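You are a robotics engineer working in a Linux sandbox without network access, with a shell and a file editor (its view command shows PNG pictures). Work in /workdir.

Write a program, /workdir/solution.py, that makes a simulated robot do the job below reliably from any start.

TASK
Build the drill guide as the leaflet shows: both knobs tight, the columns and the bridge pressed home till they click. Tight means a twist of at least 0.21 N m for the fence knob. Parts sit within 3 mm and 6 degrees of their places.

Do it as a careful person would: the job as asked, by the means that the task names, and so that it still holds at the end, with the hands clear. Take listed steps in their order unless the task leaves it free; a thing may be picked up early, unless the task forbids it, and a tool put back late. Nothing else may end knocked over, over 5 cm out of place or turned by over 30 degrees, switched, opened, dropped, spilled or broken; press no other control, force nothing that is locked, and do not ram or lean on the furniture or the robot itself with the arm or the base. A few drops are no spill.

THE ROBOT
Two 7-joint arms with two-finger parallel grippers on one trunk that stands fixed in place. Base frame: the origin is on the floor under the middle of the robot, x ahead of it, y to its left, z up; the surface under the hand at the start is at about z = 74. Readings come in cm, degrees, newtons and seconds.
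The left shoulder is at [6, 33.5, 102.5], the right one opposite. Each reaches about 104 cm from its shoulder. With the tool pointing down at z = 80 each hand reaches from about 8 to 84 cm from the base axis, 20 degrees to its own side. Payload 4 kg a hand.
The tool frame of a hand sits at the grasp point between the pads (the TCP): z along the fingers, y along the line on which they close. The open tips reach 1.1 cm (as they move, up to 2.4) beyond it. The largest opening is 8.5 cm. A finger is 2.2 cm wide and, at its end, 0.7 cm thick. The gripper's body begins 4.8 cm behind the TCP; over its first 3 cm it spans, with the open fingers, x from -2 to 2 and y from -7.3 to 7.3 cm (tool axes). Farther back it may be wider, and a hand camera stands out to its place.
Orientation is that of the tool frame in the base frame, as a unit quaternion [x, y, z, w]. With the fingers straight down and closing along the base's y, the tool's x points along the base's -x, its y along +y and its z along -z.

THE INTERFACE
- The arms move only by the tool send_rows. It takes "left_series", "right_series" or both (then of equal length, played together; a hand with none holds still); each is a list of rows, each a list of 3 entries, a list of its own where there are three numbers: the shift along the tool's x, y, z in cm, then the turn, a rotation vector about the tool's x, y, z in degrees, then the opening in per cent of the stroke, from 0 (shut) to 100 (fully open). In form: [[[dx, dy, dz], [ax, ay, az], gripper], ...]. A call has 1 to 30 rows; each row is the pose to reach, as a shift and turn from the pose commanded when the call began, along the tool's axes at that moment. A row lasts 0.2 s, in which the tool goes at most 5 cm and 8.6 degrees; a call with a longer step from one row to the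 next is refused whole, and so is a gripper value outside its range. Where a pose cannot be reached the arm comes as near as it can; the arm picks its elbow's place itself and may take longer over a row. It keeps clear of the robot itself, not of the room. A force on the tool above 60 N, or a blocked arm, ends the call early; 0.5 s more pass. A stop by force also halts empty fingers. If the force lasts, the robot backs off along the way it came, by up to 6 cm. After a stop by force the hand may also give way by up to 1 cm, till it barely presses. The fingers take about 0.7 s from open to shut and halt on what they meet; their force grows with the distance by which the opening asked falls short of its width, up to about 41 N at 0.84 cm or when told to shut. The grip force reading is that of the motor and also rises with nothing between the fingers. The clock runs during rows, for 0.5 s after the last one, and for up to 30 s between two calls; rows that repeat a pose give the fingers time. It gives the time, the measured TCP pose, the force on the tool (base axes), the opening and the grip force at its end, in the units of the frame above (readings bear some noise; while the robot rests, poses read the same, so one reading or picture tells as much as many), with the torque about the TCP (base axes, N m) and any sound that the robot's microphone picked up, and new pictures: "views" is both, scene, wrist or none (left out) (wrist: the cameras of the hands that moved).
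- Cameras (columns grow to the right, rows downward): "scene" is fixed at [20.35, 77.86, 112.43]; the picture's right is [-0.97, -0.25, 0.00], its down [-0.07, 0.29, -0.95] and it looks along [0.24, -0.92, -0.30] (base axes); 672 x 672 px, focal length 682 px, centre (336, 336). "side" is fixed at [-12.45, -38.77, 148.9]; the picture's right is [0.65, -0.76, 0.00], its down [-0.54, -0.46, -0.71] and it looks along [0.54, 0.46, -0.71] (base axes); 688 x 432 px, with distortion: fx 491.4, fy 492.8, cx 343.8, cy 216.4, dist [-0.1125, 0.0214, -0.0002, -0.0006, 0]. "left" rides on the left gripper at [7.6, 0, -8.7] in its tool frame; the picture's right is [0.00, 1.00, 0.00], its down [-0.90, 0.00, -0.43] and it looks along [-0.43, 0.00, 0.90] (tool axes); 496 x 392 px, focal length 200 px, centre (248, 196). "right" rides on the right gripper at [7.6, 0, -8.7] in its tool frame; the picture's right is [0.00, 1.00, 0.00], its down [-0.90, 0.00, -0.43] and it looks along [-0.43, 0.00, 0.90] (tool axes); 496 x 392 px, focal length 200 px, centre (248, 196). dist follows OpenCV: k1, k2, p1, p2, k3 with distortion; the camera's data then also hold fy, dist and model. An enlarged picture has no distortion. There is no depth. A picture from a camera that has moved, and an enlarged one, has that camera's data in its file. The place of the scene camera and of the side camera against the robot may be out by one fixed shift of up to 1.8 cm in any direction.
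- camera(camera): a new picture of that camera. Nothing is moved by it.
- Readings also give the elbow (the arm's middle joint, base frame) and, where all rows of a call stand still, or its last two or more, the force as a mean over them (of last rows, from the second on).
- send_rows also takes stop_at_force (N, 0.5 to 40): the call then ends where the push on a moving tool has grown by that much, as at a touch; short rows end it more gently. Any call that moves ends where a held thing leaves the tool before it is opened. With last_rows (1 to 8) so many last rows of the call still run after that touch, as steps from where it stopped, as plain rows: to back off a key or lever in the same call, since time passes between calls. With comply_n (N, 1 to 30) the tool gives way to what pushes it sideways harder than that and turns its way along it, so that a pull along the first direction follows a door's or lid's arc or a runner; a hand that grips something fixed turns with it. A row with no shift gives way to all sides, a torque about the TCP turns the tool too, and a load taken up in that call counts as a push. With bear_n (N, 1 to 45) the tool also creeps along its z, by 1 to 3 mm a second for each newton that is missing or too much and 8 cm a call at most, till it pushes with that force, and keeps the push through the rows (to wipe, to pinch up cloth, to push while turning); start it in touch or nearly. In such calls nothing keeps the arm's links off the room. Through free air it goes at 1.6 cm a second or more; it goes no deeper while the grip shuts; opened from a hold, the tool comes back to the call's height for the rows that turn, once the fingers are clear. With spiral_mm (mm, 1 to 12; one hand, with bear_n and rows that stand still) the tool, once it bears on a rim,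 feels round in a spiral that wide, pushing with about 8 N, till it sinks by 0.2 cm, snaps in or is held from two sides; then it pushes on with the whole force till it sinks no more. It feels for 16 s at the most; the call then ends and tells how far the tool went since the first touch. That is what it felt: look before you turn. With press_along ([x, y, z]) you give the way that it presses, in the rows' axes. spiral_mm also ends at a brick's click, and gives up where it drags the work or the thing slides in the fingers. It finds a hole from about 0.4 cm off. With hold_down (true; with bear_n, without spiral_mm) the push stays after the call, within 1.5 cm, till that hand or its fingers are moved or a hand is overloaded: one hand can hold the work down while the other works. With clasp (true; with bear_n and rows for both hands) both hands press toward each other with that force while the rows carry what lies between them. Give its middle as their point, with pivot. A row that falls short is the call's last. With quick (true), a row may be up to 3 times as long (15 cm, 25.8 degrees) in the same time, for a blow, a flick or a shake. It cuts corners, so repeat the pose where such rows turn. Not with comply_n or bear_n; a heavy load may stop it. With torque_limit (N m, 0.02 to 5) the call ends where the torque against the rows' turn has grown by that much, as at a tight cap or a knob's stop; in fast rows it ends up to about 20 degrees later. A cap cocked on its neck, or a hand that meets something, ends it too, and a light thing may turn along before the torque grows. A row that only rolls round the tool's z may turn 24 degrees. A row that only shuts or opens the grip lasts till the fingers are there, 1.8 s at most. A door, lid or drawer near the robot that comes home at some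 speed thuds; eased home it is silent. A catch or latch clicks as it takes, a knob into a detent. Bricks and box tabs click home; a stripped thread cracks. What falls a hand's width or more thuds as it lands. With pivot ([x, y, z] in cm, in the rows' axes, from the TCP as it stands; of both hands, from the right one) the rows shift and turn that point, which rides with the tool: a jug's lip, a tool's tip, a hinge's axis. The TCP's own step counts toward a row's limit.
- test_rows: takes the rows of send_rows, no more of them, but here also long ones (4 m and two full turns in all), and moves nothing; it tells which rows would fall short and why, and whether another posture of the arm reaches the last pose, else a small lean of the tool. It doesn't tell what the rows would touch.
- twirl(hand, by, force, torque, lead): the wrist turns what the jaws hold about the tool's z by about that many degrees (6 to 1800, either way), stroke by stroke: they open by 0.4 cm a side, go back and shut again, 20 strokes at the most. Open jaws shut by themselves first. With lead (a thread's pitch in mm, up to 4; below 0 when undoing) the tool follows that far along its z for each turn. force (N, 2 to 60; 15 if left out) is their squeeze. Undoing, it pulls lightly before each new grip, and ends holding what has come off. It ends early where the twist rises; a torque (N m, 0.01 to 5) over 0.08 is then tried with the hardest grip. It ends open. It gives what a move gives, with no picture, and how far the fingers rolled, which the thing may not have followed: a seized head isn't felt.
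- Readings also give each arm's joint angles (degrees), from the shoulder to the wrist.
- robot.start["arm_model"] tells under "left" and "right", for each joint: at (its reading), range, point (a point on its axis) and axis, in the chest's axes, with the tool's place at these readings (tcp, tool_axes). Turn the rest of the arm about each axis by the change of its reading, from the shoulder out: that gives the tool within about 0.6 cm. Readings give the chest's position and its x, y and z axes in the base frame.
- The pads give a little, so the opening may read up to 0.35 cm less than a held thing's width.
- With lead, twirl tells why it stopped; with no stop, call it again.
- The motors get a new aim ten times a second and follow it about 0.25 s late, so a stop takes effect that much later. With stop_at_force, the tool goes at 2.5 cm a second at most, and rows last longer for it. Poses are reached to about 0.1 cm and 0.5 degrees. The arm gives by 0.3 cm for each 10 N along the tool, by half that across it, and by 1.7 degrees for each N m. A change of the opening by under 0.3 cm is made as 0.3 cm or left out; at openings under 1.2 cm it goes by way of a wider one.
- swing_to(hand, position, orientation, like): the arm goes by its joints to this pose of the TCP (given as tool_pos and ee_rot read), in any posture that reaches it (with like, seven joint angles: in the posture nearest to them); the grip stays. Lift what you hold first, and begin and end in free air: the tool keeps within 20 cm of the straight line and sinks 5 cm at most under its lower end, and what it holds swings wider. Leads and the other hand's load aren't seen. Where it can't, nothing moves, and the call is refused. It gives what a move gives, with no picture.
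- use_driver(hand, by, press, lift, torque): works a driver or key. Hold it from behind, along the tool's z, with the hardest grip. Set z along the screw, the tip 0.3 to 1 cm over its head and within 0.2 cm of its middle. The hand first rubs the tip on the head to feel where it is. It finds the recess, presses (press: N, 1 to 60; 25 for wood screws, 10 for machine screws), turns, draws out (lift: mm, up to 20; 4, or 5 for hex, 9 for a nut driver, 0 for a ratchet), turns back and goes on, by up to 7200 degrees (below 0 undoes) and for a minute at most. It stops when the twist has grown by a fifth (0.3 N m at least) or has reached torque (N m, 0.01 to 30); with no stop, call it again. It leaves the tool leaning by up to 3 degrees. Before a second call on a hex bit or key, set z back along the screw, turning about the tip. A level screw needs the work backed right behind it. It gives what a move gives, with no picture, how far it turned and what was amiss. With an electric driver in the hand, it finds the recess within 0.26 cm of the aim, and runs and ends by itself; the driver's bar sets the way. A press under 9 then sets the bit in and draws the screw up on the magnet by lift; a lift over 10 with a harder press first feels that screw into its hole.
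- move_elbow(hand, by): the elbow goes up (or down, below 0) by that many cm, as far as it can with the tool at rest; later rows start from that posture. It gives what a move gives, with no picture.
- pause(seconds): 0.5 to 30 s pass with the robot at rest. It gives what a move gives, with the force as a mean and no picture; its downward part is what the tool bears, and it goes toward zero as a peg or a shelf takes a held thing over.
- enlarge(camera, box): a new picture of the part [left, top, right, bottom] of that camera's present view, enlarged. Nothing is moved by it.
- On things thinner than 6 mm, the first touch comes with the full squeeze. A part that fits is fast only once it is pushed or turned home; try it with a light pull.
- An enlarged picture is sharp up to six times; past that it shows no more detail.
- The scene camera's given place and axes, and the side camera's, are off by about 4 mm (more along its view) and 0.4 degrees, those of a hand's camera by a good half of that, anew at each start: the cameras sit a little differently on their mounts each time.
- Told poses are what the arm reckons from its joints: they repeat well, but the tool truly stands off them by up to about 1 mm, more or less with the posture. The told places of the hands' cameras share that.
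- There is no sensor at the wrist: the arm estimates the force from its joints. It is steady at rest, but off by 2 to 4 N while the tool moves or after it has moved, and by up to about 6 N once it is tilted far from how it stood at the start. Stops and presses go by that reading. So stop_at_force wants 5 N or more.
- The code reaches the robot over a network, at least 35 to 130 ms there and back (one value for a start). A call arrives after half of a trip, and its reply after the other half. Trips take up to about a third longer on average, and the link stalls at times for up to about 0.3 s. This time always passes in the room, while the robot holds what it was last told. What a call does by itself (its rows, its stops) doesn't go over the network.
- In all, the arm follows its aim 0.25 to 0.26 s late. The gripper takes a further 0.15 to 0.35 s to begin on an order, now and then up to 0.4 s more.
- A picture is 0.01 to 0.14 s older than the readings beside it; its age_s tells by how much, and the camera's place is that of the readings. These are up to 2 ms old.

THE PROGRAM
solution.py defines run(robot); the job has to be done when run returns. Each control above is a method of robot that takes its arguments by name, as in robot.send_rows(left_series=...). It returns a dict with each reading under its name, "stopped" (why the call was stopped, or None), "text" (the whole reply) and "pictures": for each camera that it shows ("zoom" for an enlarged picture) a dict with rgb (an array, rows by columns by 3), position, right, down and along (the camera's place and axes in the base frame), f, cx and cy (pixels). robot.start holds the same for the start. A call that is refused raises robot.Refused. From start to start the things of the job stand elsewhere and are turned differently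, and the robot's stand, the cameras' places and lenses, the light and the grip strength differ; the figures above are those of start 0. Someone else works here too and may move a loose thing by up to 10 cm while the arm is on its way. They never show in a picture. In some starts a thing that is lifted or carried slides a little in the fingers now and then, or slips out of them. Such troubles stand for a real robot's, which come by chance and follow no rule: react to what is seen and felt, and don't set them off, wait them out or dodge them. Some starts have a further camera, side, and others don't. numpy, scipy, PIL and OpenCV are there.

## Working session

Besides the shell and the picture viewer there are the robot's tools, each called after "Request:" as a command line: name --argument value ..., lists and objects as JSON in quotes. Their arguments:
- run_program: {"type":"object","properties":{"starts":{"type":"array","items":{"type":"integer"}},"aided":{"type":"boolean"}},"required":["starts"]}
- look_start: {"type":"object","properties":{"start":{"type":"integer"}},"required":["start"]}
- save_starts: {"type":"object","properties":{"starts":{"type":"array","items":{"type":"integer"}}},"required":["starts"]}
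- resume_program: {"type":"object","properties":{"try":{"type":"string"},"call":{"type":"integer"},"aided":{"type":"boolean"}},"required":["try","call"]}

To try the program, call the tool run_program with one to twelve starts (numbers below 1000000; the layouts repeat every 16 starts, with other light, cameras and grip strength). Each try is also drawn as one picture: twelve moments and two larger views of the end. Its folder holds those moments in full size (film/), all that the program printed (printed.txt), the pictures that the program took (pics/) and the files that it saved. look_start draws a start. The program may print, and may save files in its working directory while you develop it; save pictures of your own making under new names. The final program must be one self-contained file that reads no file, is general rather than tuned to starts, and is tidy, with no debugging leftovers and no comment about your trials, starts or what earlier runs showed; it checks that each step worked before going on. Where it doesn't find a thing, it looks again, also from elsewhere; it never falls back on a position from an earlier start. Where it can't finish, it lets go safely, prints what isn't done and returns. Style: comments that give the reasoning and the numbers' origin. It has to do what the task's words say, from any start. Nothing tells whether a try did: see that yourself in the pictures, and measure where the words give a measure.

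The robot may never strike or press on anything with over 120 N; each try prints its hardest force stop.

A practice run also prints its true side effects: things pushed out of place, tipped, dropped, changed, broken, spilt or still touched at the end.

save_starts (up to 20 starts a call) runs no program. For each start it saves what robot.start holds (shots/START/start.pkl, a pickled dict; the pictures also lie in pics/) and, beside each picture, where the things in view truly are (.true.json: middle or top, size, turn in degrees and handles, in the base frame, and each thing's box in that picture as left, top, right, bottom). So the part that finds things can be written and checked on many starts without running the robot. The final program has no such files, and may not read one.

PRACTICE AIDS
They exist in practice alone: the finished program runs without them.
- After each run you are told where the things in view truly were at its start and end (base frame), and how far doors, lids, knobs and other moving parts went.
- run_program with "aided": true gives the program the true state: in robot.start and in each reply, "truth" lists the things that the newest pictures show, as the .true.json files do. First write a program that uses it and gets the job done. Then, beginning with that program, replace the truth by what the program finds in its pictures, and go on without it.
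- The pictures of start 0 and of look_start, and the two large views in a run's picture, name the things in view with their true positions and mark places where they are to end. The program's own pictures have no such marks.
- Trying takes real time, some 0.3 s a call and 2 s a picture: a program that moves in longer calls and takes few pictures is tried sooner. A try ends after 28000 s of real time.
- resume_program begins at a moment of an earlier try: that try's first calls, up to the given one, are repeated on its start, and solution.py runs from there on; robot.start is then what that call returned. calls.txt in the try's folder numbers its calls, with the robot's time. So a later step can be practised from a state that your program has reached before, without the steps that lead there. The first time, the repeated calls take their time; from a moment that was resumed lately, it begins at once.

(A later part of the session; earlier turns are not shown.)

```bash
cd /workdir/dev; cat f_plan.py g_knob.py
```

```text
# ---------------------------------------------------------------------------
# Planning: how to take a part, where to look from, which way to go
# ---------------------------------------------------------------------------

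class Space:
    """The bench as height maps, widened sideways by several margins."""

    def __init__(self, bench, without=()):
        self.grid, self.bench, self.heights = bench.grid, bench, bench.heights(without)
        self.maps = {}

    def lift(self, tools, points, margin):
        """How far each tool pose must rise for the points that ride on it to clear the bench."""
        if margin not in self.maps:
            self.maps[margin] = cv2.dilate(self.heights, disc_kernel(margin / self.grid.step)).ravel()
        lifts = [np.zeros(0)]
        for first in range(0, len(tools), 500):
            at = apply(tools[first:first + 500], points)
            lifts.append((self.maps[margin][self.grid.cells(at)] - at[..., 2]).max(-1))
        return np.concatenate(lifts)

    def shortfall(self, tools, width, gap, care=1.0):
        """How far each pose lies too low for the gripper. The pictures place things to about 1 mm."""
        return np.maximum(self.lift(tools, finger_points(width, gap), 0.15 * care) + 0.12 * care,
                          self.lift(tools, BODY_POINTS, 0.6 * care) + 0.5 * care)

    def crowding(self, tools, width, gap):
        """A cost for poses that clear their neighbours only narrowly."""
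        return (0.6 * (self.lift(tools, finger_points(width, gap), 0.6) > -0.1)
                + 0.6 * (self.lift(tools, BODY_POINTS, 2.0) > -1))

    def headroom(self, tools, hand):
        """The rise after which a hand and its load may travel: low, since a load may slip, but well clear."""
        points = np.vstack([finger_points(0.0, STROKE / 2), BODY_POINTS])
        if hand.held:
            points = np.vstack([points, apply(hand.held.T, lattice(hand.held.kind.shape.solids, 1.0))])
        lowest = apply(tools, points)[..., 2].min(-1)
        # The springs, 6 tall, are the tallest of the small things that might stand where they weren't seen.
        return np.maximum(self.lift(tools, points, 2.0) + 1.5, self.bench.floor.max() + 7.0 - lowest)


def route(space, hand, goal):
    """Poses to the goal: up as far as needed, across, and down. Also gives the number of those that rise."""
    level = np.array([hand.aim] + hand.turning_leg(hand.aim, goal))
    z = level[:, 2, 3] + np.maximum(space.headroom(level, hand), 0)
    z = ndimage.maximum_filter1d(z, 3)
    level[:, 2, 3] = np.minimum(np.maximum.accumulate(z), np.maximum.accumulate(z[::-1])[::-1])
    poses = leg(hand.aim, level[0]) if level[0, 2, 3] > hand.aim[2, 3] + 0.05 else []
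    rising = len(poses)
    for a, b in zip(level, list(level[1:]) + [goal]):
        poses += leg(a, b, step=4.5, turn=8.3) if not near(a, b, 0.01, 0.1) else []
    return poses or [goal], rising


def lookouts(space, hand, target, radius, count, others):
    """Poses from which the hand's camera sees a place from different sides, in a handy order."""
    nearest = max(17.0, 2.2 * radius)
    # The fingers hide what lies more than 33 degrees inward from the tool's axis.
    inward = max(33 - np.degrees(np.arcsin(radius / nearest)), 8)
    tools, ways = [], []
    for azimuth, lean in itertools.product(range(0, 360, 20), (4, 18)):
        way = rot_z(azimuth) @ rot([0, inward + lean, 0]) @ UP
        R = rot_z(azimuth) @ rot([0, lean, 0]) @ rot_z(180) @ DOWN
        farther = pose(target + np.outer(nearest + np.arange(0, 18, 2), way) - R @ CAMERA[:3, 3], R)
        tools += list(farther[space.headroom(farther, hand) <= 0][:1])
        ways += [way] * (len(tools) - len(ways))
    tools, ways = np.reshape(tools, (-1, 4, 4)), np.array(ways)
    eyes, chosen = (tools @ CAMERA)[:, :3, 3], []
    marks = around(target + 0.3 * UP, 0.3 * radius)[[0, 1, 2, 3, 4]]
    hidden = [np.any([shape.hides(apply(inv(T), marks), apply(inv(T), eye), 0.2, 0.5) for shape, T in others], 0).mean()
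              if others else 0 for eye in eyes]
    cost = np.where(hand.leeway(tools) > 3, 0.04 * norm(eyes - target) + 3 * np.array(hidden) + ways[:, 2], np.inf)
    roll, now = hand.joints(tools, 15)[3], hand.read("joint angles")[6]
    for _ in range(count if np.isfinite(cost).any() else 0):
        best = (cost + abs(roll - now) / 250).argmin()
        chosen.append(tools[best])
        cost, now = cost + 3 * ramp(norm(ways - ways[best]), 1.0, 0.2), roll[best]
    return chosen


class Grasps:
    """All the ways to hold a kind of part: the tool's pose in the part's frame, the width, and a cost."""

    def __init__(self, kind, shift):
        """shift: the share of a step by which the table's angles are moved, to make further tables."""
        self.kind, rows = kind, []
        depths, sides = (0.05, 0.22, 0.38, 0.6, 0.9, 1.4, 2.0), (0, -0.45, 0.45, -0.8, 0.8, -1.1, 1.1)
        ways = itertools.product(enumerate(kind.grips), np.arange(-172.5, 181, 7.5) + 7.5 * shift[0], depths, sides)
        for style, ((rank, (centre, width, band, azimuths)), slant, depth, side) in enumerate(ways):
            # The line along which a pad meets the part, and the length of it that lies well on the pad.
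            R, tip = rot([0, slant, 0]) @ DOWN, tip_of(width)
            held = np.array([side, 0, tip - depth])
            x, _, z = (held + np.outer(np.linspace(-0.5, 0.5, 21) * band, R[2])).T
            contact = band * np.mean((abs(x) < 1.05) & (z < tip - 0.1) & (z > tip - 3.6))
            if contact > 0.44:
                cost = 1.5 * (1 - min(contact, 2.5) / min(band, 2.5)) + 0.8 * abs(side) + 0.5 * rank
                turns = rot_z(np.array(azimuths) - 90.0 + 15 * shift[1] * (azimuths is ANY_WAY)) @ R
                rows += [(tool, width, cost, style) for tool in pose(centre - turns @ held, turns)]
        self.tools, self.widths, self.costs, self.styles = (np.array(column) for column in zip(*rows))
        self.checked = {}

    def fits(self, index):
        """Whether the gripper clears the part itself, also as it comes and goes."""
        if index not in self.checked:
            points = np.vstack([finger_points(self.widths[index] + 0.3, 0.75), BODY_POINTS])
            points = apply(self.tools[index], np.vstack([points - back * UP for back in (0, 1, 2.5)]))
            points = points[norm(points - self.kind.shape.centre) < self.kind.shape.reach + 0.2]
            self.checked[index] = not len(points) or self.kind.shape.distance(points, False).min() > 0.08
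        return self.checked[index]


grasps_of = functools.lru_cache(None)(Grasps)

# A hand takes a part by a grasp, its pads opened `gap` on each side, and lets it go `drop` above a goal.
Plan = collections.namedtuple("Plan", "cost hand grasp width gap goal drop", defaults=(None, 0.0))
NO_WAY = Plan(np.inf, None, None, 0, 0)
RELEASE_GAP = 0.4
SQUEEZES = (0.8, 1.0, 0.0), (0.35, 1.0, 0.7), (0.3, 0.5, 2.0), (0.25, 0.0, 3.5)  # gap, share of the margins, cost


def awkwardness(hand, tools):
    """A cost for leaning and for joints near their ends, at a pose and above it; endless out of reach."""
    lean = 180 - tilt_of(tools)
    spare = np.minimum(hand.leeway(tools), hand.leeway(shifted(tools, 12 * UP)))
    across = ramp(-hand.side * tools[..., 1, 3], 10, 30)
    return np.where((spare > 0) & (lean < 78), lean / 60 + (lean / 45) ** 2 + ramp(spare, 10, 0) + 2 * across, np.inf)


def ways_to_take(space, kind, T, hands, shift=(0, 0)):
    """Yields the grasps by which a hand can take the part where it lies, roughly best first.

    hands: (hand, extra cost). Clearance is slow to check, so it is checked in batches as they are wanted.
    """
    grasps = grasps_of(kind, shift)
    tools = T @ grasps.tools
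    index = np.flatnonzero((tilt_of(tools) > 117) & (abs(tools[:, 2, 1]) < 0.45))  # downward, the pads near level
    costs = np.array([grasps.costs[index] + awkwardness(hand, tools[index]) + extra for hand, extra in hands])
    order = np.argsort(costs, axis=None)[:np.isfinite(costs).sum()]
    given = set()
    for first in range(0, len(order), 240):
        which, place = np.unravel_index(order[first:first + 240], costs.shape)
        left, plans = np.ones(len(place), bool), []
        for (gap, care, extra), width in itertools.product(SQUEEZES, np.unique(grasps.widths)):
            fit = np.flatnonzero(left & (grasps.widths[index[place]] == width))
            for back in (0, 3):
                fit = fit[space.shortfall(tools[index[place[fit]]] @ pose(-back * UP), width, gap, care) <= 0]
            left[fit] = False
            total = costs[which[fit], place[fit]] + extra + space.crowding(tools[index[place[fit]]], width, gap)
            plans += [(cost, h, i, gap) for cost, h, i in zip(total, which[fit], index[place[fit]])]
        for cost, h, i, gap in sorted(plans):
            # Round a round part, grasps that differ only in their way to close serve a goal alike.
            key = h, grasps.styles[i] if kind.round else i
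            if key not in given and grasps.fits(i):
                given.add(key)
                yield Plan(cost, hands[h][0], grasps.tools[i], grasps.widths[i], gap)


def way_to_bring(space, takes, goals, may_drop):
    """The best of the takes together with the best of the goals that its grasp allows, or None."""
    best = None
    for plan in takes:
        bound = np.inf if best is None else best.cost
        if plan.cost > bound + 0.5:
            break
        tools = goals @ plan.grasp
        costs = plan.cost + awkwardness(plan.hand, tools)
        index = np.argsort(costs)[:min(48, (costs < bound).sum())]
        drop = np.zeros(len(index))
        for back in (0, 3):
            drop = np.maximum(drop, space.shortfall(tools[index] @ pose(-back * UP), plan.width, RELEASE_GAP))
            index, drop = index[drop <= may_drop], drop[drop <= may_drop]
        crowding = space.crowding(shifted(tools[index], np.outer(drop, UP)), plan.width, RELEASE_GAP)
        costs = costs[index] + crowding + 0.15 * np.sqrt(drop)
        if len(index) and costs.min() < bound:
            best = plan._replace(cost=costs.min(), goal=goals[index[costs.argmin()]], drop=drop[costs.argmin()])
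    return best


def variants(kind, T):
    """The poses that are as good as T: a round part may be spun, a reversible one turned over."""
    poses = T @ pose(R=rot_z(np.arange(0, 360, 15.0))) if kind.round else T[None]
    return np.vstack([poses, poses @ pose(kind.height * UP, rot([180, 0, 0]))]) if kind.reversible else poses


def free_spots(space, radius, count):
    """The most open places on the board."""
    board = space.bench.floor.max()
    free = (abs(space.heights - board) < 0.05).astype(np.uint8)
    room, points, spots = cv2.distanceTransform(free, cv2.DIST_L2, 5) * space.grid.step, space.grid.points(), []
    while len(spots) < count and room.max() > radius:
        spots.append(points.reshape(-1, 3)[room.argmax()])
        room[norm(points - spots[-1]) < 5] = 0
    return np.reshape(spots, (-1, 3)) + board * UP


def plan_for(bench, part, goal, may_drop, hands):
    """The best plan to bring a part to its goal, and whether it gets there.

    One grasp can turn a part by some 100 degrees at the most, and a cramped place may allow only a poor
    one. Then the plan is to lay it down in the open, in the way that makes the next grasp easy.
    """
    kind, space = part.kind, Space(bench, [part])
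    goals, skin = variants(kind, goal), kind.shape.skin()[0]
    takes = ways_to_take(space, kind, part.T, hands)
    if next(ways_to_take(space, kind, part.T, hands), NO_WAY).cost > 4:  # cramped: every degree counts
        finer = itertools.product((0, 1 / 3, 2 / 3), (0, 0.25, 0.5, 0.75))
        takes = iter(sorted((plan for shift in finer for plan in ways_to_take(space, kind, part.T, hands, shift)),
                            key=lambda plan: plan.cost))

    def again():
        nonlocal takes
        takes, copy = itertools.tee(takes)
        return copy

    direct = way_to_bring(space, again(), goals, may_drop)
    if direct and direct.cost < 6.5:
        return direct, True
    choices = [(direct.cost + 2, direct, True)] if direct else []
    for rest in kind.rests[:3]:
        if tilt_of(rest) > tilt_of(part.T) + 25 or 0 < tilt_of(rest) < 70:
            continue
        lying = pose(-rest @ kind.middle * [1, 1, 0] - (skin @ rest[2]).min() * UP, rest)
        for spot in free_spots(space, 2.5, 3):
            poses = pose(spot, rot_z(np.arange(0, 360, 15.0))) @ lying
            poses = poses[space.lift(poses, skin[::4], 0.6) < 0.05]
            if kind.round and abs(rest[2, 2]) < 0.5:
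                poses = np.reshape([variants(kind, T) for T in poses], (-1, 4, 4))
            plan = way_to_bring(space, again(), poses, 0.15)
            if plan:
                then = way_to_bring(space, ways_to_take(space, kind, plan.goal, hands), goals, may_drop)
                choices.append((plan.cost + (then.cost if then else 20 + tilt_of(rest) / 10), plan, False))
    if not choices:
        raise Trouble(f"the {kind.name} lies where the fingers can't get at it")
    return min(choices, key=lambda c: c[0])[1:]


# ---------------------------------------------------------------------------
# Screwing a knob down
# ---------------------------------------------------------------------------

KNOB_WIDTH = 2.8
RUN_DOWN = 2080  # degrees: a knob goes 0.6 cm down a 1 mm thread, so it meets the fence after 2160
LONG_STROKE, SHORT_STROKE = 260, 60  # the wrist has some 270 degrees to give


class Spinner:
    """A hand that stands upright over a knob and turns it in strokes of the wrist."""

    def __init__(self, hand, seat):
        # With the tips 0.8 over the fence, the pads cover the knob's head all the way down.
        tools = pose(seat + (0.8 + tip_of(KNOB_WIDTH)) * UP, aimed([0, 0, 0], np.arange(0, 360, 5.0)))
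        self.first = tools[abs(hand.side * hand.joints(tools, 15)[3] + 135).argmin()]  # the wrist wound back
        self.hand, self.angle, self.opening = hand, 0.0, KNOB_WIDTH + 2 * RELEASE_GAP

    def at(self, angle, down=0.0):
        return shifted(self.first @ pose(R=rot_z(angle)), -down * UP)

    def roll(self, end, stride=23.0, down=0.0, **options):
        """Rolls the tool to an angle. Tells whether it got there."""
        angles = np.linspace(self.angle, end, max(int(np.ceil(abs(end - self.angle) / stride)), 1) + 1)[1:]
        arrived = self.hand.play([self.at(angle, down) for angle in angles], **options)
        self.angle = end if arrived else (rotvec(self.first[:3, :3].T @ self.hand.aim[:3, :3])[2] + 40) % 360 - 40
        return arrived

    def shut(self):
        self.hand.jaws(0.0)
        if abs(self.hand.width() - KNOB_WIDTH) > 0.4:
            raise Trouble("the knob is not between the fingers")

    def open(self):
        self.hand.jaws(self.opening)

    def long_stroke(self, angle):
        """Turns a knob that runs free. Tells whether it did so all the way."""
        self.roll(0)
        self.shut()
        # 0.45 cm of give in the arm bears down with some 10 N: the thread takes, and the base stays.
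        self.hand.play([self.at(0, 0.2), self.at(0, 0.4)])
        free = self.roll(angle, down=0.45, torque_limit=0.28)
        self.open()
        self.hand.play([self.at(self.angle)])
        return free

    def twist_at(self, angle):
        """The twist read at an angle. It has a bias of up to 0.15 N m, and each reading errs afresh by 0.07."""
        if not self.roll(angle):
            raise Trouble("the wrist stopped on the knob")
        return self.hand.read("moment")[2]

    def short_stroke(self, start, bias):
        """Turns step by step till the knob stands firm, well over the 0.21 N m that count as tight.

        On the fence the twist grows by 0.1 N m in 10 degrees. A weak grip gives way at about 0.4 N m: the pads
        then climb from the flats of the twelve-sided head onto its corners, which are 0.1 cm farther apart.
        """
        twists, widths = [], [self.hand.width()]
        for angle in start + np.arange(5, SHORT_STROKE + 1, 5):
            twists.append(self.twist_at(angle) - bias)
            widths.append(self.hand.width())
            climbed = widths[-1] - min(widths) > 0.06 and np.sort(twists)[-3:].sum() > 3 * 0.25
            if climbed or twists[-1] > 0.45:
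                return True
        return False

    def finish(self, start):
        """Tightens till two strokes in a row end firm: the twist may also peak where the knob first meets the fence."""
        idle, firm = [], 0
        for _ in range(20):
            self.roll(start + SHORT_STROKE)
            idle += [self.twist_at(start + share * SHORT_STROKE) for share in (0.8, 0.6, 0.4, 0.2, 0)]
            self.shut()
            firm = firm + 1 if self.short_stroke(start, np.mean(idle)) else 0
            self.open()
            if firm == 2:
                return
        raise Trouble("the knob doesn't come tight")


def steadying_pose(bench, hand, busy):
    """A pose with the shut finger tips just over the base's plate, clear of the other hand's `busy` poses."""
    space, s = Space(bench), hand.side
    spots = apply(bench.base, [(4.8, 6.5 * s, PLATE + 0.3), (-1.6, 7.5 * s, PLATE + 0.3)])
    turns = np.array([aimed(rot_z(s * azimuth) @ [0, lean, 0], spin) for lean in (12, 22, 32)
                      for azimuth in (45, 90, 135) for spin in range(0, 360, 20)])
    fingers, tips = finger_points(0.0, 0.0), tip_of(0) * turns[:, :, 2] * [1, 1, 0]
    tips[:, 2] = (turns[:, 2] @ fingers.T).min(1)
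    tools = np.vstack([pose(spot - tips, turns) for spot in spots])
    costs = awkwardness(hand, tools) + space.crowding(shifted(tools, 0.3 * UP), 0.0, 0.0)
    costs[space.shortfall(tools, 0.0, 0.0) > 0] = np.inf
    other = Shape(finger_boxes(KNOB_WIDTH, RELEASE_GAP) + HAND_BODY)
    for tool in tools[np.argsort(costs)[:np.isfinite(costs).sum()]]:
        points = np.vstack([apply(tool, np.vstack([fingers, BODY_POINTS])) + rise * UP for rise in (0, 6, 12, 18)])
        if all(other.distance(apply(inv(T), points), False).min() > 2.5 for T in busy):
            return tool
    raise Trouble("the other hand finds no room to hold the base")
```

```bash
cd /workdir/dev; sed -n 1,270p g_job.py
```

```text
# ---------------------------------------------------------------------------
# The job
# ---------------------------------------------------------------------------

TABLE = 74.0  # from the task; a touch on the base corrects it
COLUMN_TOP, CARRIAGE_AT = PLATE + COLUMN.height, np.array([1.5, 0, 5.6])  # the carriage rests on the springs
LUG_TOP = CARRIAGE_AT + LUG_AT + 8.2 * UP
KNOB_START = 3.0  # where a knob stands on the first turn of its thread
SURE = 0.3  # from close by, parts score 0.4 to 0.8 and things mistaken for them under 0.25
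HOVER = 1.3  # room under a part over its place, also for one that has slid in the fingers


class Step:
    """A part goes to `at` on the base.

    entry: its height where it first meets what it goes into or onto; mouths: where they meet.
    may_drop: how far above its place it may be let go, being guided from there.
    """

    def __init__(self, kind, at, entry, mouths, may_drop=0.0):
        self.kind, self.seat, self.entry, self.may_drop = kind, pose(at), entry, may_drop
        self.mouths = np.reshape(mouths, (-1, 3))
        self.start = shifted(self.seat, (KNOB_START - at[2]) * UP) if kind is KNOB else self.seat
        self.midway = (self.start + self.seat) / 2

    def has(self, T):
        """Whether a pose on the base is the part's place, to the task's 3 mm and 6 degrees, screwed down or not."""
        offs = [off_seat(self.kind, T, place) for place in (self.start, self.midway, self.seat)]
        return any(shift < 0.3 and turn < 6 for shift, turn in offs)


COLUMN_TOPS = [at + COLUMN_TOP * UP for at in COLUMN_AT]
# The leaflet's steps 2 to 9; step 1, the base, lies ready. Of two places the one farther from the rack comes first.
STEPS = [
    Step(FENCE, (-4.8, 0, PLATE - 1.0), STUD - 1.0, [at + STUD * UP for at in STUD_AT]),
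    Step(BUSH, BUSH_AT + (PLATE - 1.1) * UP, PLATE, BUSH_AT + PLATE * UP, 0.55),
    *[Step(KNOB, at + (PLATE + 1.2) * UP, STUD, at + STUD * UP) for at in STUD_AT],
    *[Step(COLUMN, at + PLATE * UP, BOSS, at + BOSS * UP) for at in COLUMN_AT],
    *[Step(SEAT, at + BOSS * UP, COLUMN_TOP, at + COLUMN_TOP * UP, 8.0) for at in COLUMN_AT],
    *[Step(SPRING, at + (BOSS + SEAT.height) * UP, COLUMN_TOP, at + COLUMN_TOP * UP, 6.0) for at in COLUMN_AT],
    Step(CARRIAGE, CARRIAGE_AT, COLUMN_TOP - 5.2, COLUMN_TOPS, 1.0),
    Step(RING, COLUMN_AT[0] + LUG_TOP * UP, COLUMN_TOP, COLUMN_TOPS[0], 2.5),
    Step(STOP, LUG_TOP - 4.5 * UP, LUG_TOP[2], LUG_TOP, 2.0),
    Step(BRIDGE, (1.5, 0, COLUMN_TOP - 1.0), COLUMN_TOP, COLUMN_TOPS),
]
LEVEL = (0.02, 0.02)  # the base lies flat: its slack in degrees about x and y


def off_seat(kind, T, seat):
    """How far a part is from a place, in cm and degrees, spins and turnings that change nothing aside."""
    shift = norm(apply(T, kind.middle) - apply(seat, kind.middle))
    if not kind.round:
        return shift, norm(rotvec(seat[:3, :3].T @ T[:3, :3]))
    tilt = tilt_of(inv(seat) @ T)
    return shift, min(tilt, 180 - tilt) if kind.reversible else tilt


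class Job:
    def __init__(self, robot):
        self.rig, self.bench = Rig(robot), Bench(TABLE)
        self.hands = [Hand(self.rig, name) for name in ("left", "right")]
        self.active = self.hands[0]
        self.views = []  # the latest close views of the part that is next
        self.turned = 0  # how far the knob that was put on last has been run down

    # -- getting about

    def fly_to(self, hand, goal, opening=None):
        poses, rising = route(Space(self.bench), hand, goal)
        # The fingers open only once they are up and clear.
        later = hand.opening if opening is None else opening
        hand.fly(poses, [hand.opening] * rising + [later] * (len(poses) - rising))
        # Rolling the tool lets the elbow wander, which uses up the wrist's range.
        if abs(hand.swivel() - 15) > 45:
            self.rig.call("move_elbow", hand=hand.name, by=25)
            hand.fly([goal])

    def park(self, hand):
        if not near(hand.aim, hand.rest, 2, 20):
            self.fly_to(hand, hand.rest)

    def travel(self, hand, goal, opening=None):
        for other in self.hands:
            if other is not hand:
                self.park(other)
        self.active = hand
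        if hand.is_wound():  # in a swing the tool may sink by 5 cm
            self.fly_to(hand, shifted(hand.rest, (6 + max(Space(self.bench).headroom(hand.rest[None], hand)[0], 0)) * UP))
            hand.unwind()
        self.fly_to(hand, goal, opening)

    def look_at(self, target, radius, count=2, without=()):
        """Pictures of a place from different sides, by the hand that is at work unless it is across the board."""
        space, others = Space(self.bench), self.bench.bodies(without)
        for hand in sorted(self.hands, key=lambda h: -h.side * target[1] - 20 * (h is self.active)):
            views = []
            for tool in lookouts(space, hand, target, radius, count, others):
                self.travel(hand, tool)
                views.append(hand.look(around(target, radius)))
            if views:
                return views
        raise Trouble("no camera can be brought to the place")

    # -- the first look round

    def station(self, hand, eye, target, spin):
        """Brings the camera to a place given from the base, or as near to it as the arm's reach allows."""
        centre = self.bench.base[:3, 3]
        tools = np.array([viewpoint(centre + eye + [ahead, 0, 0], centre + target, spin)
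                          for ahead in sorted(range(-28, 17, 2), key=abs)])
        self.travel(hand, tools[(hand.leeway(tools) > 0).argmax()])

    def base_view(self, hand):
        corners = [(x, y, z) for x in (-7, 7) for y in (-9.5, 9.5) for z in (0, 3)]
        return hand.look(self.bench.base[:3, 3] + corners)

    def overview(self, hand):
        """Pictures of the hand's half of the bench from three sides, and of the base from the same places."""
        wide, of_base, s = [], [], hand.side
        for eye, target, spin in (((-15, 14 * s, 33), (-2, 17 * s, 0), 90), ((12, 10 * s, 31), (8, 14 * s, 0), 180),
                                  ((-3, 30 * s, 33), (0, 16 * s, 0), 265)):
            self.station(hand, np.array(eye), np.array(target), spin * s)
            # The part of the picture above the fingers, in two halves for twice the detail.
            wide += [hand.snap([0, 0, 256, 232]), hand.snap([240, 0, 496, 232])]
            of_base.append(self.base_view(hand))
        return wide, of_base

    def touch_base(self, hand):
        """The height of the board, felt on the base's plate between bush hole and edge."""
        spot = apply(self.bench.base, [4.2, 0, PLATE]) + tip_of(0) * UP
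        self.travel(hand, self.upright_over(hand, spot + 1.5 * UP), 0.0)
        if hand.feel(shifted(hand.aim, -3 * UP), 0.15):
            raise Trouble("the fingers did not meet the base")
        return hand.pose()[2, 3] - tip_of(0) - PLATE

    def upright_over(self, hand, point):
        """A pose with the tool straight down at a point, spun as little as is handy from where it is."""
        spins = np.arange(-180, 180, 15.0)
        tools = pose(point, aimed([0, 0, 0], lean_and_spin(hand.aim[:3, :3])[1] + spins))
        crowded = Space(self.bench).shortfall(tools, 0.0, 0.0) > 0
        return tools[(awkwardness(hand, tools) + abs(spins) / 300 + 5 * crowded).argmin()]

    def survey(self):
        """Finds the base, trues the cameras on it, and lists the parts and what stands round them."""
        bench = self.bench
        wide = [hand.view(self.rig.call("camera", camera=hand.name)["pictures"][hand.name]) for hand in self.hands]
        if bench.find_base(wide) < 0.15:
            raise Trouble("the base is not in sight")
        of_base = []
        for hand in sorted(self.hands, key=lambda h: abs(h.pose()[1, 3] - bench.base[1, 3])):
            # Until the bench is mapped, the hands keep above the height of the columns in their rack.
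            bench.clutter[:] = bench.base[2, 3] + COLUMN.height
            bench.clutter[norm(bench.grid.points()[..., :2] - bench.base[:2, 3]) < 18] = 0
            views = self.overview(hand)
            wide, of_base = wide + views[0], of_base + views[1]
            for eye, spin in (((3, 3 * hand.side, 21), 220), ((-7, -3 * hand.side, 20), 50)):
                self.station(hand, np.array(eye), UP, spin * hand.side)
                of_base.append(self.base_view(hand))
            board = bench.base[:3, 3] + Grid((-16, -26), (12, 26), 1.0).points().reshape(-1, 3)
            seen = [sample(v.rgb, v.project(board[v.shows(board)])[None])[0] for v in views[0]]
            hand.lens.gains = (BOARD_RGB / np.median(np.vstack(seen), 0)).astype(np.float32)
        bench.find_base(wide)
        bench.base, borne = calibrate(of_base, bench.base, 0.3)
        if borne < 0.3:
            raise Trouble("the views of the base don't agree")
        bench.base[2, 3] = self.touch_base(self.active)
        bench.base, _ = calibrate(of_base, bench.base, 0.005)
        if not bench.find_board(wide):
            raise Trouble("the parts board is not in sight")
        bench.find_clutter(wide)
        bench.loose = []
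        for family in FAMILIES:
            bench.find_parts(family, wide)

    def seek_base(self):
        """Looks for the base from high up, turning the cameras to several parts of the bench."""
        for hand, y in itertools.product(self.hands, (15, -5)):
            self.travel(hand, viewpoint(np.array([38, y * hand.side, 114]), np.array([48, 0, TABLE]), 180 * hand.side))
            if self.bench.find_base([hand.snap([0, 0, 496, 392])]) >= 0.15:
                return

    # -- finding things afresh

    def measure_guide(self, views, shift, turn, others=()):
        """Fits the base and what is on it, if it has moved by no more than this. Tells whether it was found."""
        guide, slack = Guide(self.bench.built), (shift, shift, 0.01, *LEVEL, turn)
        others = list(others) + self.bench.fixed + [part.body for part in self.bench.loose]
        T, _ = settle(guide, self.bench.base, views, slack, others)
        T, borne = fit_pose(guide, T, views, slack, others, prior=self.bench.base)
        if borne > 0.28:
            self.bench.base = T
        return borne > 0.28

    def find_guide(self):
        """Measures the base anew, wherever it has been pushed or turned to."""
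        bench = self.bench
        views = self.look_at(bench.base[:3, 3] + 2 * UP, 11)
        if not self.measure_guide(views, 0.6, 4.0):
            views += self.look_at(bench.base[:3, 3], 19)
            if not (bench.find_base(views) and self.measure_guide(views, 0.6, 4.0)):
                raise Trouble("the base is not to be seen")

    def inspect(self, suspect, seat):
        """Looks closely at what was taken for a part. Gives the part, or its look-alike, that fits best there."""
        bench, kind = self.bench, suspect.kind
        self.views = self.look_at(suspect.middle, kind.radius + 2.5, without=[suspect])
        bench.loose.remove(suspect)
        grid = Grid(suspect.middle - kind.radius - 3, suspect.middle + kind.radius + 3, 0.2)
        guesses = [suspect.T] + [seat] * int(norm(seat[:2, 3] - suspect.T[:2, 3]) < 4)
        found = [part for rival in next(family for family in FAMILIES if kind in family) if bench.missing(rival)
                 for part in bench.search(rival, self.views, grid, likely=guesses if rival is kind else ())[:1]]
        return max(found + [Part(kind, suspect.T, 0.0)], key=lambda p: p.score + 0.05 * (p.kind is kind))

    def locate(self, kind, seat):
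        """A loose part of the kind, just seen from close by. It looks wider and wider for one that is gone."""
        bench, rejected = self.bench, []
        family = next(family for family in FAMILIES if kind in family)
        for _ in range(7):
            suspects = [part for part in bench.loose if part.kind is kind]
            if not suspects:
                bench.find_parts(family, sum((self.overview(hand)[0] for hand in self.hands), []), rejected)
                if bench.missing(kind) == kind.count - sum(k is kind for k, _ in bench.built):
                    break
                continue
            suspect = min(suspects, key=lambda p: norm(p.middle - bench.base[:3, 3]) + 30 * (p.score < 0.3))
            part = self.inspect(suspect, seat)
            if part.score > SURE:
                bench.loose.append(part)
                if part.kind is kind:
                    return part
                continue
            rejected.append(part)
            if suspect.score > SURE:  # it was there: someone has moved it, by 10 cm at most, or it has rolled
                bench.find_parts(family, self.look_at(suspect.middle, 13 + kind.radius / 2, 3), rejected)
        part = max([p for p in rejected if p.kind is kind], key=lambda p: p.score, default=None)
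        if part is None or part.score < 0.6 * SURE:
            raise Trouble(f"no {kind.name} is to be seen")
        bench.loose.append(part)
        self.views = []
        return part

    # -- taking and putting

    def take(self, part, plan):
        hand, kind, opening = plan.hand, part.kind, plan.width + 2 * plan.gap
        # It stops with the tips short of the part, to look whether the part is still there.
        skin = apply(inv(plan.grasp), kind.shape.skin()[0])
        top = skin[(abs(skin[:, 0]) < 2) & (abs(skin[:, 1]) < 4), 2].min()
        self.travel(hand, part.T @ plan.grasp @ pose(-np.clip(tip_of(plan.width) - top + 1.5, 3, 7) * UP), opening)
        view, others = hand.look(around(part.middle, kind.radius + 1)), self.bench.bodies([part])
        if scored(kind, part.T, [view], others, (0.15, 0.15, 0.1, 2, 2, 2)).score < 0.4 * min(part.score, 0.5):
            raise Trouble(f"the {kind.name} is no longer where it was seen")
        views = [view] + [v for v in self.views if v.lens is hand.lens]
        part.T, _ = fit_pose(kind.shape, part.T, views, (0.15, 0.15, 0.04, 1, 1, 2), others, reaches=(0.15, 0.1, 0.07))
        tool = part.T @ plan.grasp
        hand.go(tool @ pose(-3 * UP))
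        if not hand.feel(tool, 0.4):
            if norm(hand.pose()[:3, 3] - tool[:3, 3]) > 0.4:
                raise Trouble(f"the fingers met something on their way to the {kind.name}")
            hand.go(hand.aim @ pose(-0.08 * UP))
        hand.jaws(0.0)
        if not -0.45 < hand.width() - plan.width < 0.35:
            hand.jaws(opening)
            raise Trouble(f"the fingers closed to {hand.width():.1f} cm, not on the {kind.name}")
        # The pads have brought the part into their middle and square to them.
        T = inv(hand.pose()) @ part.T
        T[1] = inv(plan.grasp)[1]
        u, _, vt = np.linalg.svd(T[:3, :3])
```

```bash
cd /workdir/dev; sed -n 271,520p g_job.py; cat z_dev.py x_drop.py
```

```text
        hand.held, hand.held_width, hand.source = Part(kind, pose(T[:3, 3], u @ vt)), hand.width(), part.T
        self.bench.loose.remove(part)
        # What stands upright may be in a holder and goes straight up; what lies may be under an edge.
        hand.go(shifted(hand.aim, 2 * UP) if tilt_of(part.T) < 20 else hand.aim @ pose(-2 * UP))

    def measure_hold(self, hand, views):
        """Fits the part in the fingers.

        One viewpoint tells its depth poorly, so its height in the fingers is trusted unless it has plainly slid.
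        """
        held, tool, others = hand.held, hand.pose(), self.bench.bodies()
        shape, T, axes = held.kind.shape, tool @ held.T, tool[:3, :3]
        firm, borne = fit_pose(shape, T, views, (0.15, 0.05, 0.05, 0.7, 2, 1), others, axes)
        slack = (0.5, 0.08, 1.0, 1, 15, 1.5)
        slid, _ = settle(shape, T, views, slack, others, axes)
        slid, slid_borne = fit_pose(shape, slid, views, (0.15, 0.05, 0.6, 0.7, 10, 1), others, axes, prior=T)
        held.T = inv(tool) @ (slid if slid_borne > 1.2 * borne + 0.02 else firm)
        return max(borne, slid_borne)

    def let_go(self, hand, T):
        """Opens the fingers and backs off. The part is then taken to be at T."""
        self.bench.loose.append(Part(hand.held.kind, T))
        hand.held = None
        hand.jaws(hand.held_width + 2 * RELEASE_GAP)
        hand.go(hand.aim @ pose(-3 * UP))

    def lay_down(self, hand, goal):
        """Sets the held part down at a pose on the bench."""
        # A holder is 4.5 deep at the most.
        self.travel(hand, shifted(goal, (5 if tilt_of(goal) < 20 else 2) * UP) @ inv(hand.held.T))
        middle = apply(hand.pose() @ hand.held.T, hand.held.kind.middle)
        self.measure_hold(hand, [hand.look(around(middle, hand.held.kind.radius + 1))])
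        tool = goal @ inv(hand.held.T)
        hand.go(shifted(tool, (hand.aim[2, 3] - tool[2, 3]) * UP))
        hand.feel(shifted(tool, -0.1 * UP))
        self.let_go(hand, hand.pose() @ hand.held.T)

    def play_of(self, step, views, load):
        """How far the step's mouths lie from where the guide as a whole puts them: its parts have some play."""
        bench, shifts = self.bench, []
        for mouth, (kind, seat) in itertools.product(step.mouths, bench.built):
            local, T = apply(inv(seat), mouth), bench.base @ seat
            if kind in (COLUMN, CARRIAGE) and kind.shape.distance(local, False) < 0.05:
                others = [body for body in bench.bodies() if not np.allclose(body[1], T)] + [load]
                seen, _ = fit_pose(kind.shape, T, views, (0.1, 0.1, 0.01, 0.3, 0.3, 0.3), others, reaches=(0.12, 0.07))
                shifts.append(apply(seen, local) - apply(T, local))
        return np.clip(np.mean(shifts or [0 * UP], 0), -0.15, 0.15) * [1, 1, 0]

    def insert(self, step, plan):
        """Lines the held part up over its place by picture and lowers it by feel."""
        hand, bench, kind = plan.hand, self.bench, step.kind
        seat = inv(bench.base) @ plan.goal
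        rise, offset = step.entry - step.start[2, 3], 0 * UP

        def tool_at(height):
            return shifted(bench.base @ seat, offset + height * UP) @ inv(hand.held.T)

        def above():
            return hand.pose()[2, 3] - tool_at(0)[2, 3]

        self.travel(hand, tool_at(rise + HOVER))
        # The fits leave 0.5 mm of play, and the arm misses by up to 1. The picture is least sure along the
        # tool's x, so further tries go that way first.
        for aside in ((0, 0), (0, 0), (-0.1, 0), (0.1, 0), (0, 0.08), (0, -0.08), (-0.2, 0), (0.2, 0)):
            T = hand.pose() @ hand.held.T
            mouth = min(apply(bench.base, step.mouths), key=lambda p: norm(p - (hand.pose() @ CAMERA)[:3, 3]))
            views = [hand.look(around([mouth, mouth + HOVER * UP], 2.4)),
                     hand.look(np.vstack([around(mouth, 5), apply(T, np.vstack(kind.shape.corners()))]))]
            if self.measure_hold(hand, views) < 0.15:
                raise Trouble(f"the {kind.name} can't be made out in the fingers")
            load = kind.shape, hand.pose() @ hand.held.T
            if not self.measure_guide(views, 0.25, 1.0, [load]):
                raise Trouble("the base is no longer where it was seen")
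            offset = self.play_of(step, views, load) + rot_z(yaw_of(hand.aim)) @ [*aside, 0]
            hand.go(tool_at(rise + 0.5))
            if hand.feel(tool_at(rise - 0.5), 0.15):
                # Well in, a stop means that the part rubs; it is guided there and may be pushed a little harder.
                for force in (6, 8, 10):
                    if (hand.feel(tool_at(plan.drop - 0.1 * (plan.drop == 0)), 0.4, force)
                            or not plan.drop + 0.4 < above() < rise - 1.0):
                        break
            if above() < plan.drop + 0.4:
                break
            hand.go(shifted(hand.aim, (rise + HOVER - above()) * UP))
        else:
            raise Trouble(f"the {kind.name} doesn't go in")
        if kind in (COLUMN, BRIDGE) and tilt_of(hand.aim) > 170:
            hand.press(28)
            hand.play(leg(hand.aim, shifted(hand.aim, 0.8 * UP)))
        self.let_go(hand, bench.base @ step.start)

    def recover(self):
        """After a trouble: puts back what is still held, notes where a lost part fell, and finds the base."""
        for hand in self.hands:
            if hand.held and not hand.has_lost():
                try:
                    self.lay_down(hand, hand.source)
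                except Trouble as trouble:
                    print(f"  {trouble}")
            if hand.has_lost():
                T, kind, hand.held = hand.pose() @ hand.held.T, hand.held.kind, None
                fall = apply(T, kind.shape.skin()[0])[:, 2].min() - self.bench.floor.max()
                self.bench.loose.append(Part(kind, shifted(T, -fall * UP)))

    # -- fastening

    def hold_base(self, hand, busy):
        """Presses the base down with one hand. Its own weight holds it against only about 0.3 N m."""
        tool = steadying_pose(self.bench, hand, busy)
        self.fly_to(hand, shifted(tool, UP), 0.0)
        if hand.feel(shifted(tool, -UP), 0.15):
            raise Trouble("the fingers did not meet the base")
        hand.press(20, hold_down=True, press_along=(-UP @ tool[:3, :3]).tolist())

    def tighten(self, step):
        """Runs a knob down with the hand on its side, and tightens it while the other hand holds the base."""
        hand, helper = sorted(self.hands, key=lambda h: -h.side * step.seat[1, 3])
        spinner = Spinner(hand, apply(self.bench.base, step.seat[:3, 3]))
        self.travel(hand, spinner.at(0, -3), spinner.opening)
        try:
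            if not hand.feel(spinner.at(0), 0.4):
                raise Trouble("the fingers met something on their way to the knob")
            stops = 0  # in a row; now and then one comes from the noise in the reading
            while self.turned < RUN_DOWN - SHORT_STROKE:
                stops = 0 if spinner.long_stroke(min(LONG_STROKE, RUN_DOWN - self.turned)) else stops + 1
                self.turned = self.turned + spinner.angle if stops < 3 else RUN_DOWN
            # For the short strokes the camera, which juts out by 10 cm, is turned away from the other hand.
            start = min(range(0, LONG_STROKE - SHORT_STROKE + 1, 20),
                        key=lambda a: spinner.at(a + SHORT_STROKE / 2)[:2, 0] @ [0.5, helper.side])
            spinner.roll(start + SHORT_STROKE)
            self.hold_base(helper, [spinner.at(start + share * SHORT_STROKE) for share in (0, 0.5, 1)])
            spinner.finish(start)
        finally:
            spinner.open()
            if not near(helper.aim, helper.rest, 2, 20):
                helper.go(shifted(helper.aim, 5 * UP))
                self.park(helper)
            hand.go(shifted(hand.aim, 3 * UP))

    def press_home(self, step, clicks):
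        """Presses with the shut finger tips over each column till the part has clicked."""
        hand, top = self.active, step.seat[2, 3] + step.kind.height
        for force, mouth in itertools.product((30, 42), step.mouths):
            if self.rig.clicks > clicks:
                return
            spot = apply(self.bench.base, [*mouth[:2], top + tip_of(0)])
            self.travel(hand, self.upright_over(hand, spot + 1.5 * UP), 0.0)
            if hand.feel(shifted(hand.aim, -1.9 * UP), 0.15):
                raise Trouble(f"the finger tips did not meet the {step.kind.name}")
            hand.press(force)
            hand.go(shifted(hand.aim, 5 * UP))
        if self.rig.clicks == clicks:
            raise Trouble(f"the {step.kind.name} doesn't click")

    # -- checking

    def sits(self, step, expected):
        """Looks whether a part that is on the list of loose ones is in its place. Gives it, as it was seen."""
        bench, kind = self.bench, step.kind
        part = min((p for p in bench.loose if p.kind is kind),
                   key=lambda p: off_seat(kind, p.T, bench.base @ expected))
        for count in (1, 3):
            views = self.look_at(apply(bench.base @ expected, kind.middle), max(kind.radius + 1.5, 7), count, [part])
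            if not self.measure_guide(views, 0.4, 3.0):
                self.find_guide()
            part.T, others = bench.base @ expected, bench.bodies([part])
            slack = (0.08, 0.08, 0.6 if kind is KNOB else 0.4, 3, 3, 1)
            seen = scored(kind, settle(kind.shape, part.T, views, slack, others)[0], views, others, slack)
            if seen.score > 0.6 * SURE and step.has(inv(bench.base) @ seen.T):
                part.T = seen.T
                return part
        return None

    # -- the whole

    def bring(self, step):
        """Moves a part toward its place. Tells whether it should be there now."""
        goal = self.bench.base @ step.start
        part = self.locate(step.kind, goal)
        if step.has(inv(self.bench.base) @ part.T):
            return True
        hands = [(hand, 0.3 * (hand is not self.active)) for hand in self.hands]
        plan, direct = plan_for(self.bench, part, goal, step.may_drop, hands)
        self.take(part, plan)
        self.turned = 0
        if direct:
            self.insert(step, plan)
        else:
            self.lay_down(plan.hand, plan.goal)
        return direct

    def do(self, step):
        bench, kind, clicks, placed = self.bench, step.kind, self.rig.clicks, False
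        for _ in range(10):
            try:
                part = placed and self.sits(step, step.start)
                if not part:
                    placed = False
                    placed = self.bring(step)
                    continue
                if kind is KNOB:
                    self.tighten(step)
                    # One view tells the height to about 2 mm; a knob that is jammed on the first turn stands 6 higher.
                    if not self.sits(step, step.seat) or off_seat(kind, part.T, bench.base @ step.seat)[0] > 0.4:
                        raise Trouble("the knob is not down on the fence")
                elif kind in (COLUMN, BRIDGE):
                    self.press_home(step, clicks)
                bench.loose.remove(part)
                bench.built.append((kind, step.seat))
                return
            except Trouble as trouble:
                print(f"{kind.name}: {trouble}")
                self.recover()
        raise Trouble(f"the {kind.name} is not in its place")

    def begin(self):
        for _ in range(3):
            try:
                return self.survey()
            except Trouble as trouble:
                print(trouble)
                self.seek_base()
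        raise Trouble("the bench could not be made out")

    def build(self):
        self.begin()
        for step in STEPS:
            self.do(step)

    def withdraw(self):
        self.recover()
        for hand in sorted(self.hands, key=lambda h: h is not self.active):
            self.park(hand)


def run(robot):
    job = Job(robot)
    try:
        job.build()
        print("The drill guide is built.")
    except Trouble as trouble:
        print(f"Stopped: {trouble}. Not done: " + ", ".join(s.kind.name for s in STEPS[len(job.bench.built):]))
    try:
        job.withdraw()
    except Trouble as trouble:
        print(f"The hands could not be drawn back: {trouble}")


# ===== development wrapper (not part of the final program) =====
import pickle, time, traceback, os
np.set_printoptions(precision=2, suppress=True, linewidth=200)
_L = open('dev.txt', 'w') if __name__ != 'offline' else None
_S = dict(job=None, n=0, truth={}, log=[], t0=time.time())
def _say(*a):
    j = _S['job']; line = '%4d %6.1f ' % (_S['n'], j.rig.reading['clock'] if j else 0) + ' '.join(str(x) for x in a)
    if _L: _L.write(line + '\n'); _L.flush()
    else: print(line)
def _rel(p):
    b = _S['job'].bench.base
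    return np.asarray(p) - (_S.setdefault('B', b[:3, 3].copy()) if b is not None else 0)
_TN = {'bush':'drill bush','fence':'edge fence','spring':'return spring','carriage':'guide carriage','knob':'fence knob','column':'guide column','bridge':'top bridge'}
def _true(kind, T):
    pts = kind.shape.skin()[0]; c = apply(T, (pts.min(0) + pts.max(0)) / 2)
    L = [t for t in _S['truth'].get(_TN.get(kind.name, kind.name), [])]
    if not L: return ''
    t = min(L, key=lambda t: norm(np.array(t['centre']) - c))
    return 'ERR %s tilt %.0f/%s' % (c - t['centre'], tilt_of(T), t.get('tilt'))
class _Rec:
    def __init__(s, robot): s.r, s.start, s.Refused = robot, robot.start, robot.Refused
    def __getattr__(s, name):
        def f(**k):
            _S['n'] += 1
            try: r = getattr(s.r, name)(**k)
            except s.r.Refused as e:
                _S['log'].append((name, k, str(e))); _say('REFUSED', name, e); raise
            _S['log'].append((name, k, r))
            if r.get('pictures') and r.get('truth') is not None:
                _S['truth'] = {}
                for t in r['truth']:
                    if 'centre' in t: _S['truth'].setdefault(t['name'], []).append(t)
            if name not in ('enlarge', 'camera'):
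                h = k.get('hand') or ('left' if 'left_series' in k else 'right')
                extra = [l for l in r['text'].split('\n') if not l.startswith(('left_', 'right_', 'clock', 'chest')) and l.strip()]
                opt = {a: b for a, b in k.items() if 'series' not in a}
                _say('      .', h[0], len(k.get(h + '_series', [])), opt or '', _rel(r[h + '_tool_pos']) if 'B' in _S else r[h + '_tool_pos'], 'F', r[h + '_force'], 'Mz', r[h + '_moment'][2], 'w', r[h + '_gripper_width'], r[h + '_grip_force'],
                     [int(a) for a in r[h + '_joint angles']], ('!! ' + ' | '.join(extra)[:260]) if extra else '')
            return r
        return f
def _wrap(owner, name, show):
    f = getattr(owner, name) if not isinstance(owner, dict) else owner[name]
    def g(*a, **k):
        t = time.process_time()
        if owner is Job and name in ('do', 'tighten', 'press_home', 'lay_down', 'recover', 'find_guide', 'overview', 'seek_base'):
            _say('>>', name, *[x.kind.name for x in a[1:2] if hasattr(x, 'kind')])
        try: r = f(*a, **k)
        except Trouble as e:
            if not hasattr(e, 'said'): e.said = 1; _say('TROUBLE', name, e)
            raise
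        if show: _say(name, *show(r, *a, **k), '(%.0fs)' % (time.process_time() - t) if time.process_time() - t > 3 else '')
        return r
    owner.__setitem__(name, g) if isinstance(owner, dict) else setattr(owner, name, g)
def _part(p): return p.kind.name, _rel(p.middle), 'tilt %.0f yaw %.0f' % (tilt_of(p.T), yaw_of(p.T)), 'score %.2f' % p.score, _true(p.kind, p.T)
for _n in ('do', 'tighten', 'press_home', 'lay_down', 'recover', 'find_guide', 'overview', 'seek_base', 'insert', 'locate', 'look_at', 'travel', 'take'): _wrap(Job, _n, None)
_wrap(Job, 'survey', lambda r, j: [j.bench.base[:3, 3], 'yaw %.2f' % yaw_of(j.bench.base), 'board', j.bench.board[:3, 3], *[('\n        mount', h.lens.mount[:3, 3], rotvec(h.lens.mount[:3, :3]), h.lens.gains) and '\n        mount %s %s %s' % (h.lens.mount[:3, 3], rotvec(h.lens.mount[:3, :3]), h.lens.gains) for h in j.hands], *['\n        ' + ' '.join(map(str, _part(p)[:4])) for p in j.bench.loose]])
_wrap(Job, 'touch_base', lambda r, j, h: ['%.3f' % r, 'was %.3f' % j.bench.base[2, 3]])
_wrap(Bench, 'find_base', lambda r, b, v: ['%.2f' % r, b.base[:3, 3] if b.base is not None else None, b.base is not None and '%.1f' % yaw_of(b.base)])
_wrap(Job, 'inspect', lambda r, j, s, seat: [*_part(r), 'from', _rel(s.middle), '%.2f' % s.score])
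_wrap(Job, 'sits', lambda r, j, k, s: [k.kind.name, bool(r)])
_wrap(globals(), 'calibrate', lambda r, *a: [r[0][:3, 3], '%.2f' % yaw_of(r[0]), '%.2f' % r[1]])
_wrap(globals(), 'plan_for', lambda r, b, p, *a: [r[0].hand.name, r[1], 'cost %.1f gap %.2f drop %.1f lean %.0f %.0f' % (r[0].cost, r[0].gap, r[0].drop, 180 - tilt_of(p.T @ r[0].grasp), 180 - tilt_of(r[0].goal @ r[0].grasp)), 'held', apply(inv(r[0].grasp), p.kind.middle), 'goal', _rel(r[0].goal[:3, 3]), '%.0f' % tilt_of(r[0].goal)])
_wrap(Job, 'play_of', lambda r, *a: [r])
_wrap(globals(), 'steadying_pose', lambda r, *a: [_rel(r[:3, 3]), lean_and_spin(r[:3, :3])])
def _knob(r, sp, start, bias):
    T = _S['log'][-1][2].get('truth') or []; p = sp.hand.pose()[:3, 3]
    k = [t for t in T if t['name'] == 'fence knob']; b = [t for t in T if t['name'] == 'guide base']
    k = min(k, key=lambda t: norm(t['centre'] - p)) if k else None
    return ['TW', r, 'bias %.2f' % bias, 'at', sp.angle - start, 'rel', k and b and wrap(k['yaw'] - b[0]['yaw']), b and b[0]['centre'][:2], b and b[0]['yaw']]
_wrap(Spinner, 'short_stroke', _knob)
_fit = fit_pose
def fit_pose(shape, T, views, slack, others=(), axes=np.eye(3), reaches=(0.25, 0.15, 0.1, 0.07), prior=None):
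    import sys
    r = _fit(shape, T, views, slack, others, axes, reaches, prior)
    f = sys._getframe(1); who = f.f_code.co_name
    if who == 'scored': f = f.f_back; who = f.f_code.co_name
    if who in ('take', 'measure_hold', 'measure_guide', 'sits'):
        P = T if prior is None else prior; c = shape.skin()[0].mean(0)
        if who == 'sits': P = f.f_locals['part'].T
        kind = next((k for k in sum(FAMILIES, []) if k.shape is shape), None)
        _say('   fit', who, len(views), 'shift', (apply(r[0], c) - apply(P, c)) @ axes, 'turn', rotvec(r[0][:3, :3] @ P[:3, :3].T) @ axes, 'support %.2f' % r[1],
             _true(kind, r[0]) if kind else 'base %s %.1f' % (_rel(r[0][:3, 3]), yaw_of(r[0])))
    return r
_scored = scored
def scored(kind, T, views, others, slack):
    import sys
    p = _scored(kind, T, views, others, slack); f = sys._getframe(1); who = f.f_code.co_name
    if who in ('take', 'sits'):
        P = f.f_locals['part'].T
        _say('   scored', who, len(views), '%.2f' % p.score, 'shift', p.middle - apply(P, kind.middle), 'turn %.1f' % off_seat(kind, p.T, P)[1], _true(kind, p.T))
    return p
_init = Job.__init__
def _new(self, robot): _init(self, robot); _S['job'] = self
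Job.__init__ = _new
_run = run
def run(robot):
    try: _run(_Rec(robot))
    except Exception: _say(traceback.format_exc()); print(traceback.format_exc()[-900:])
    finally:
        import resource; _say('END real %.0f cpu %.0f rss %.0f' % (time.time() - _S['t0'], time.process_time(), resource.getrusage(resource.RUSAGE_SELF).ru_maxrss / 1024))
        if _L: pickle.dump((dict(robot.start), _S['log']), open('log.pkl', 'wb'))
STEPS[:] = [s for s in STEPS if s.kind is not KNOB]
_fly = Hand.fly; _D = dict(done=set(), rng=None)
def _dropfly(self, poses, openings=None):
    j = _S['job']
    if _D['rng'] is None: _D['rng'] = np.random.default_rng(int(abs(j.rig.robot.start['left_tool_pos'][0] * 1000 + j.rig.robot.start['right_tool_pos'][1] * 77)))
    key = len(j.bench.built)
    if self.held and len(poses) > 5 and key not in _D['done']:
        _D['done'].add(key)
        if _D['rng'].random() < (1 if self.held.kind is COLUMN else 0.6):
            n = max(2, int(len(poses) * _D['rng'].uniform(0.35, 1.0))); w = self.held_width + 1.0
            _say('DROP', self.held.kind.name, _rel(poses[n - 1][:3, 3]))
            self.play(poses[:n]); self.jaws(w); self.play([self.aim] * 2); self.jaws(0.0); self.check_hold()
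    _fly(self, poses, openings)
Hand.fly = _dropfly
```

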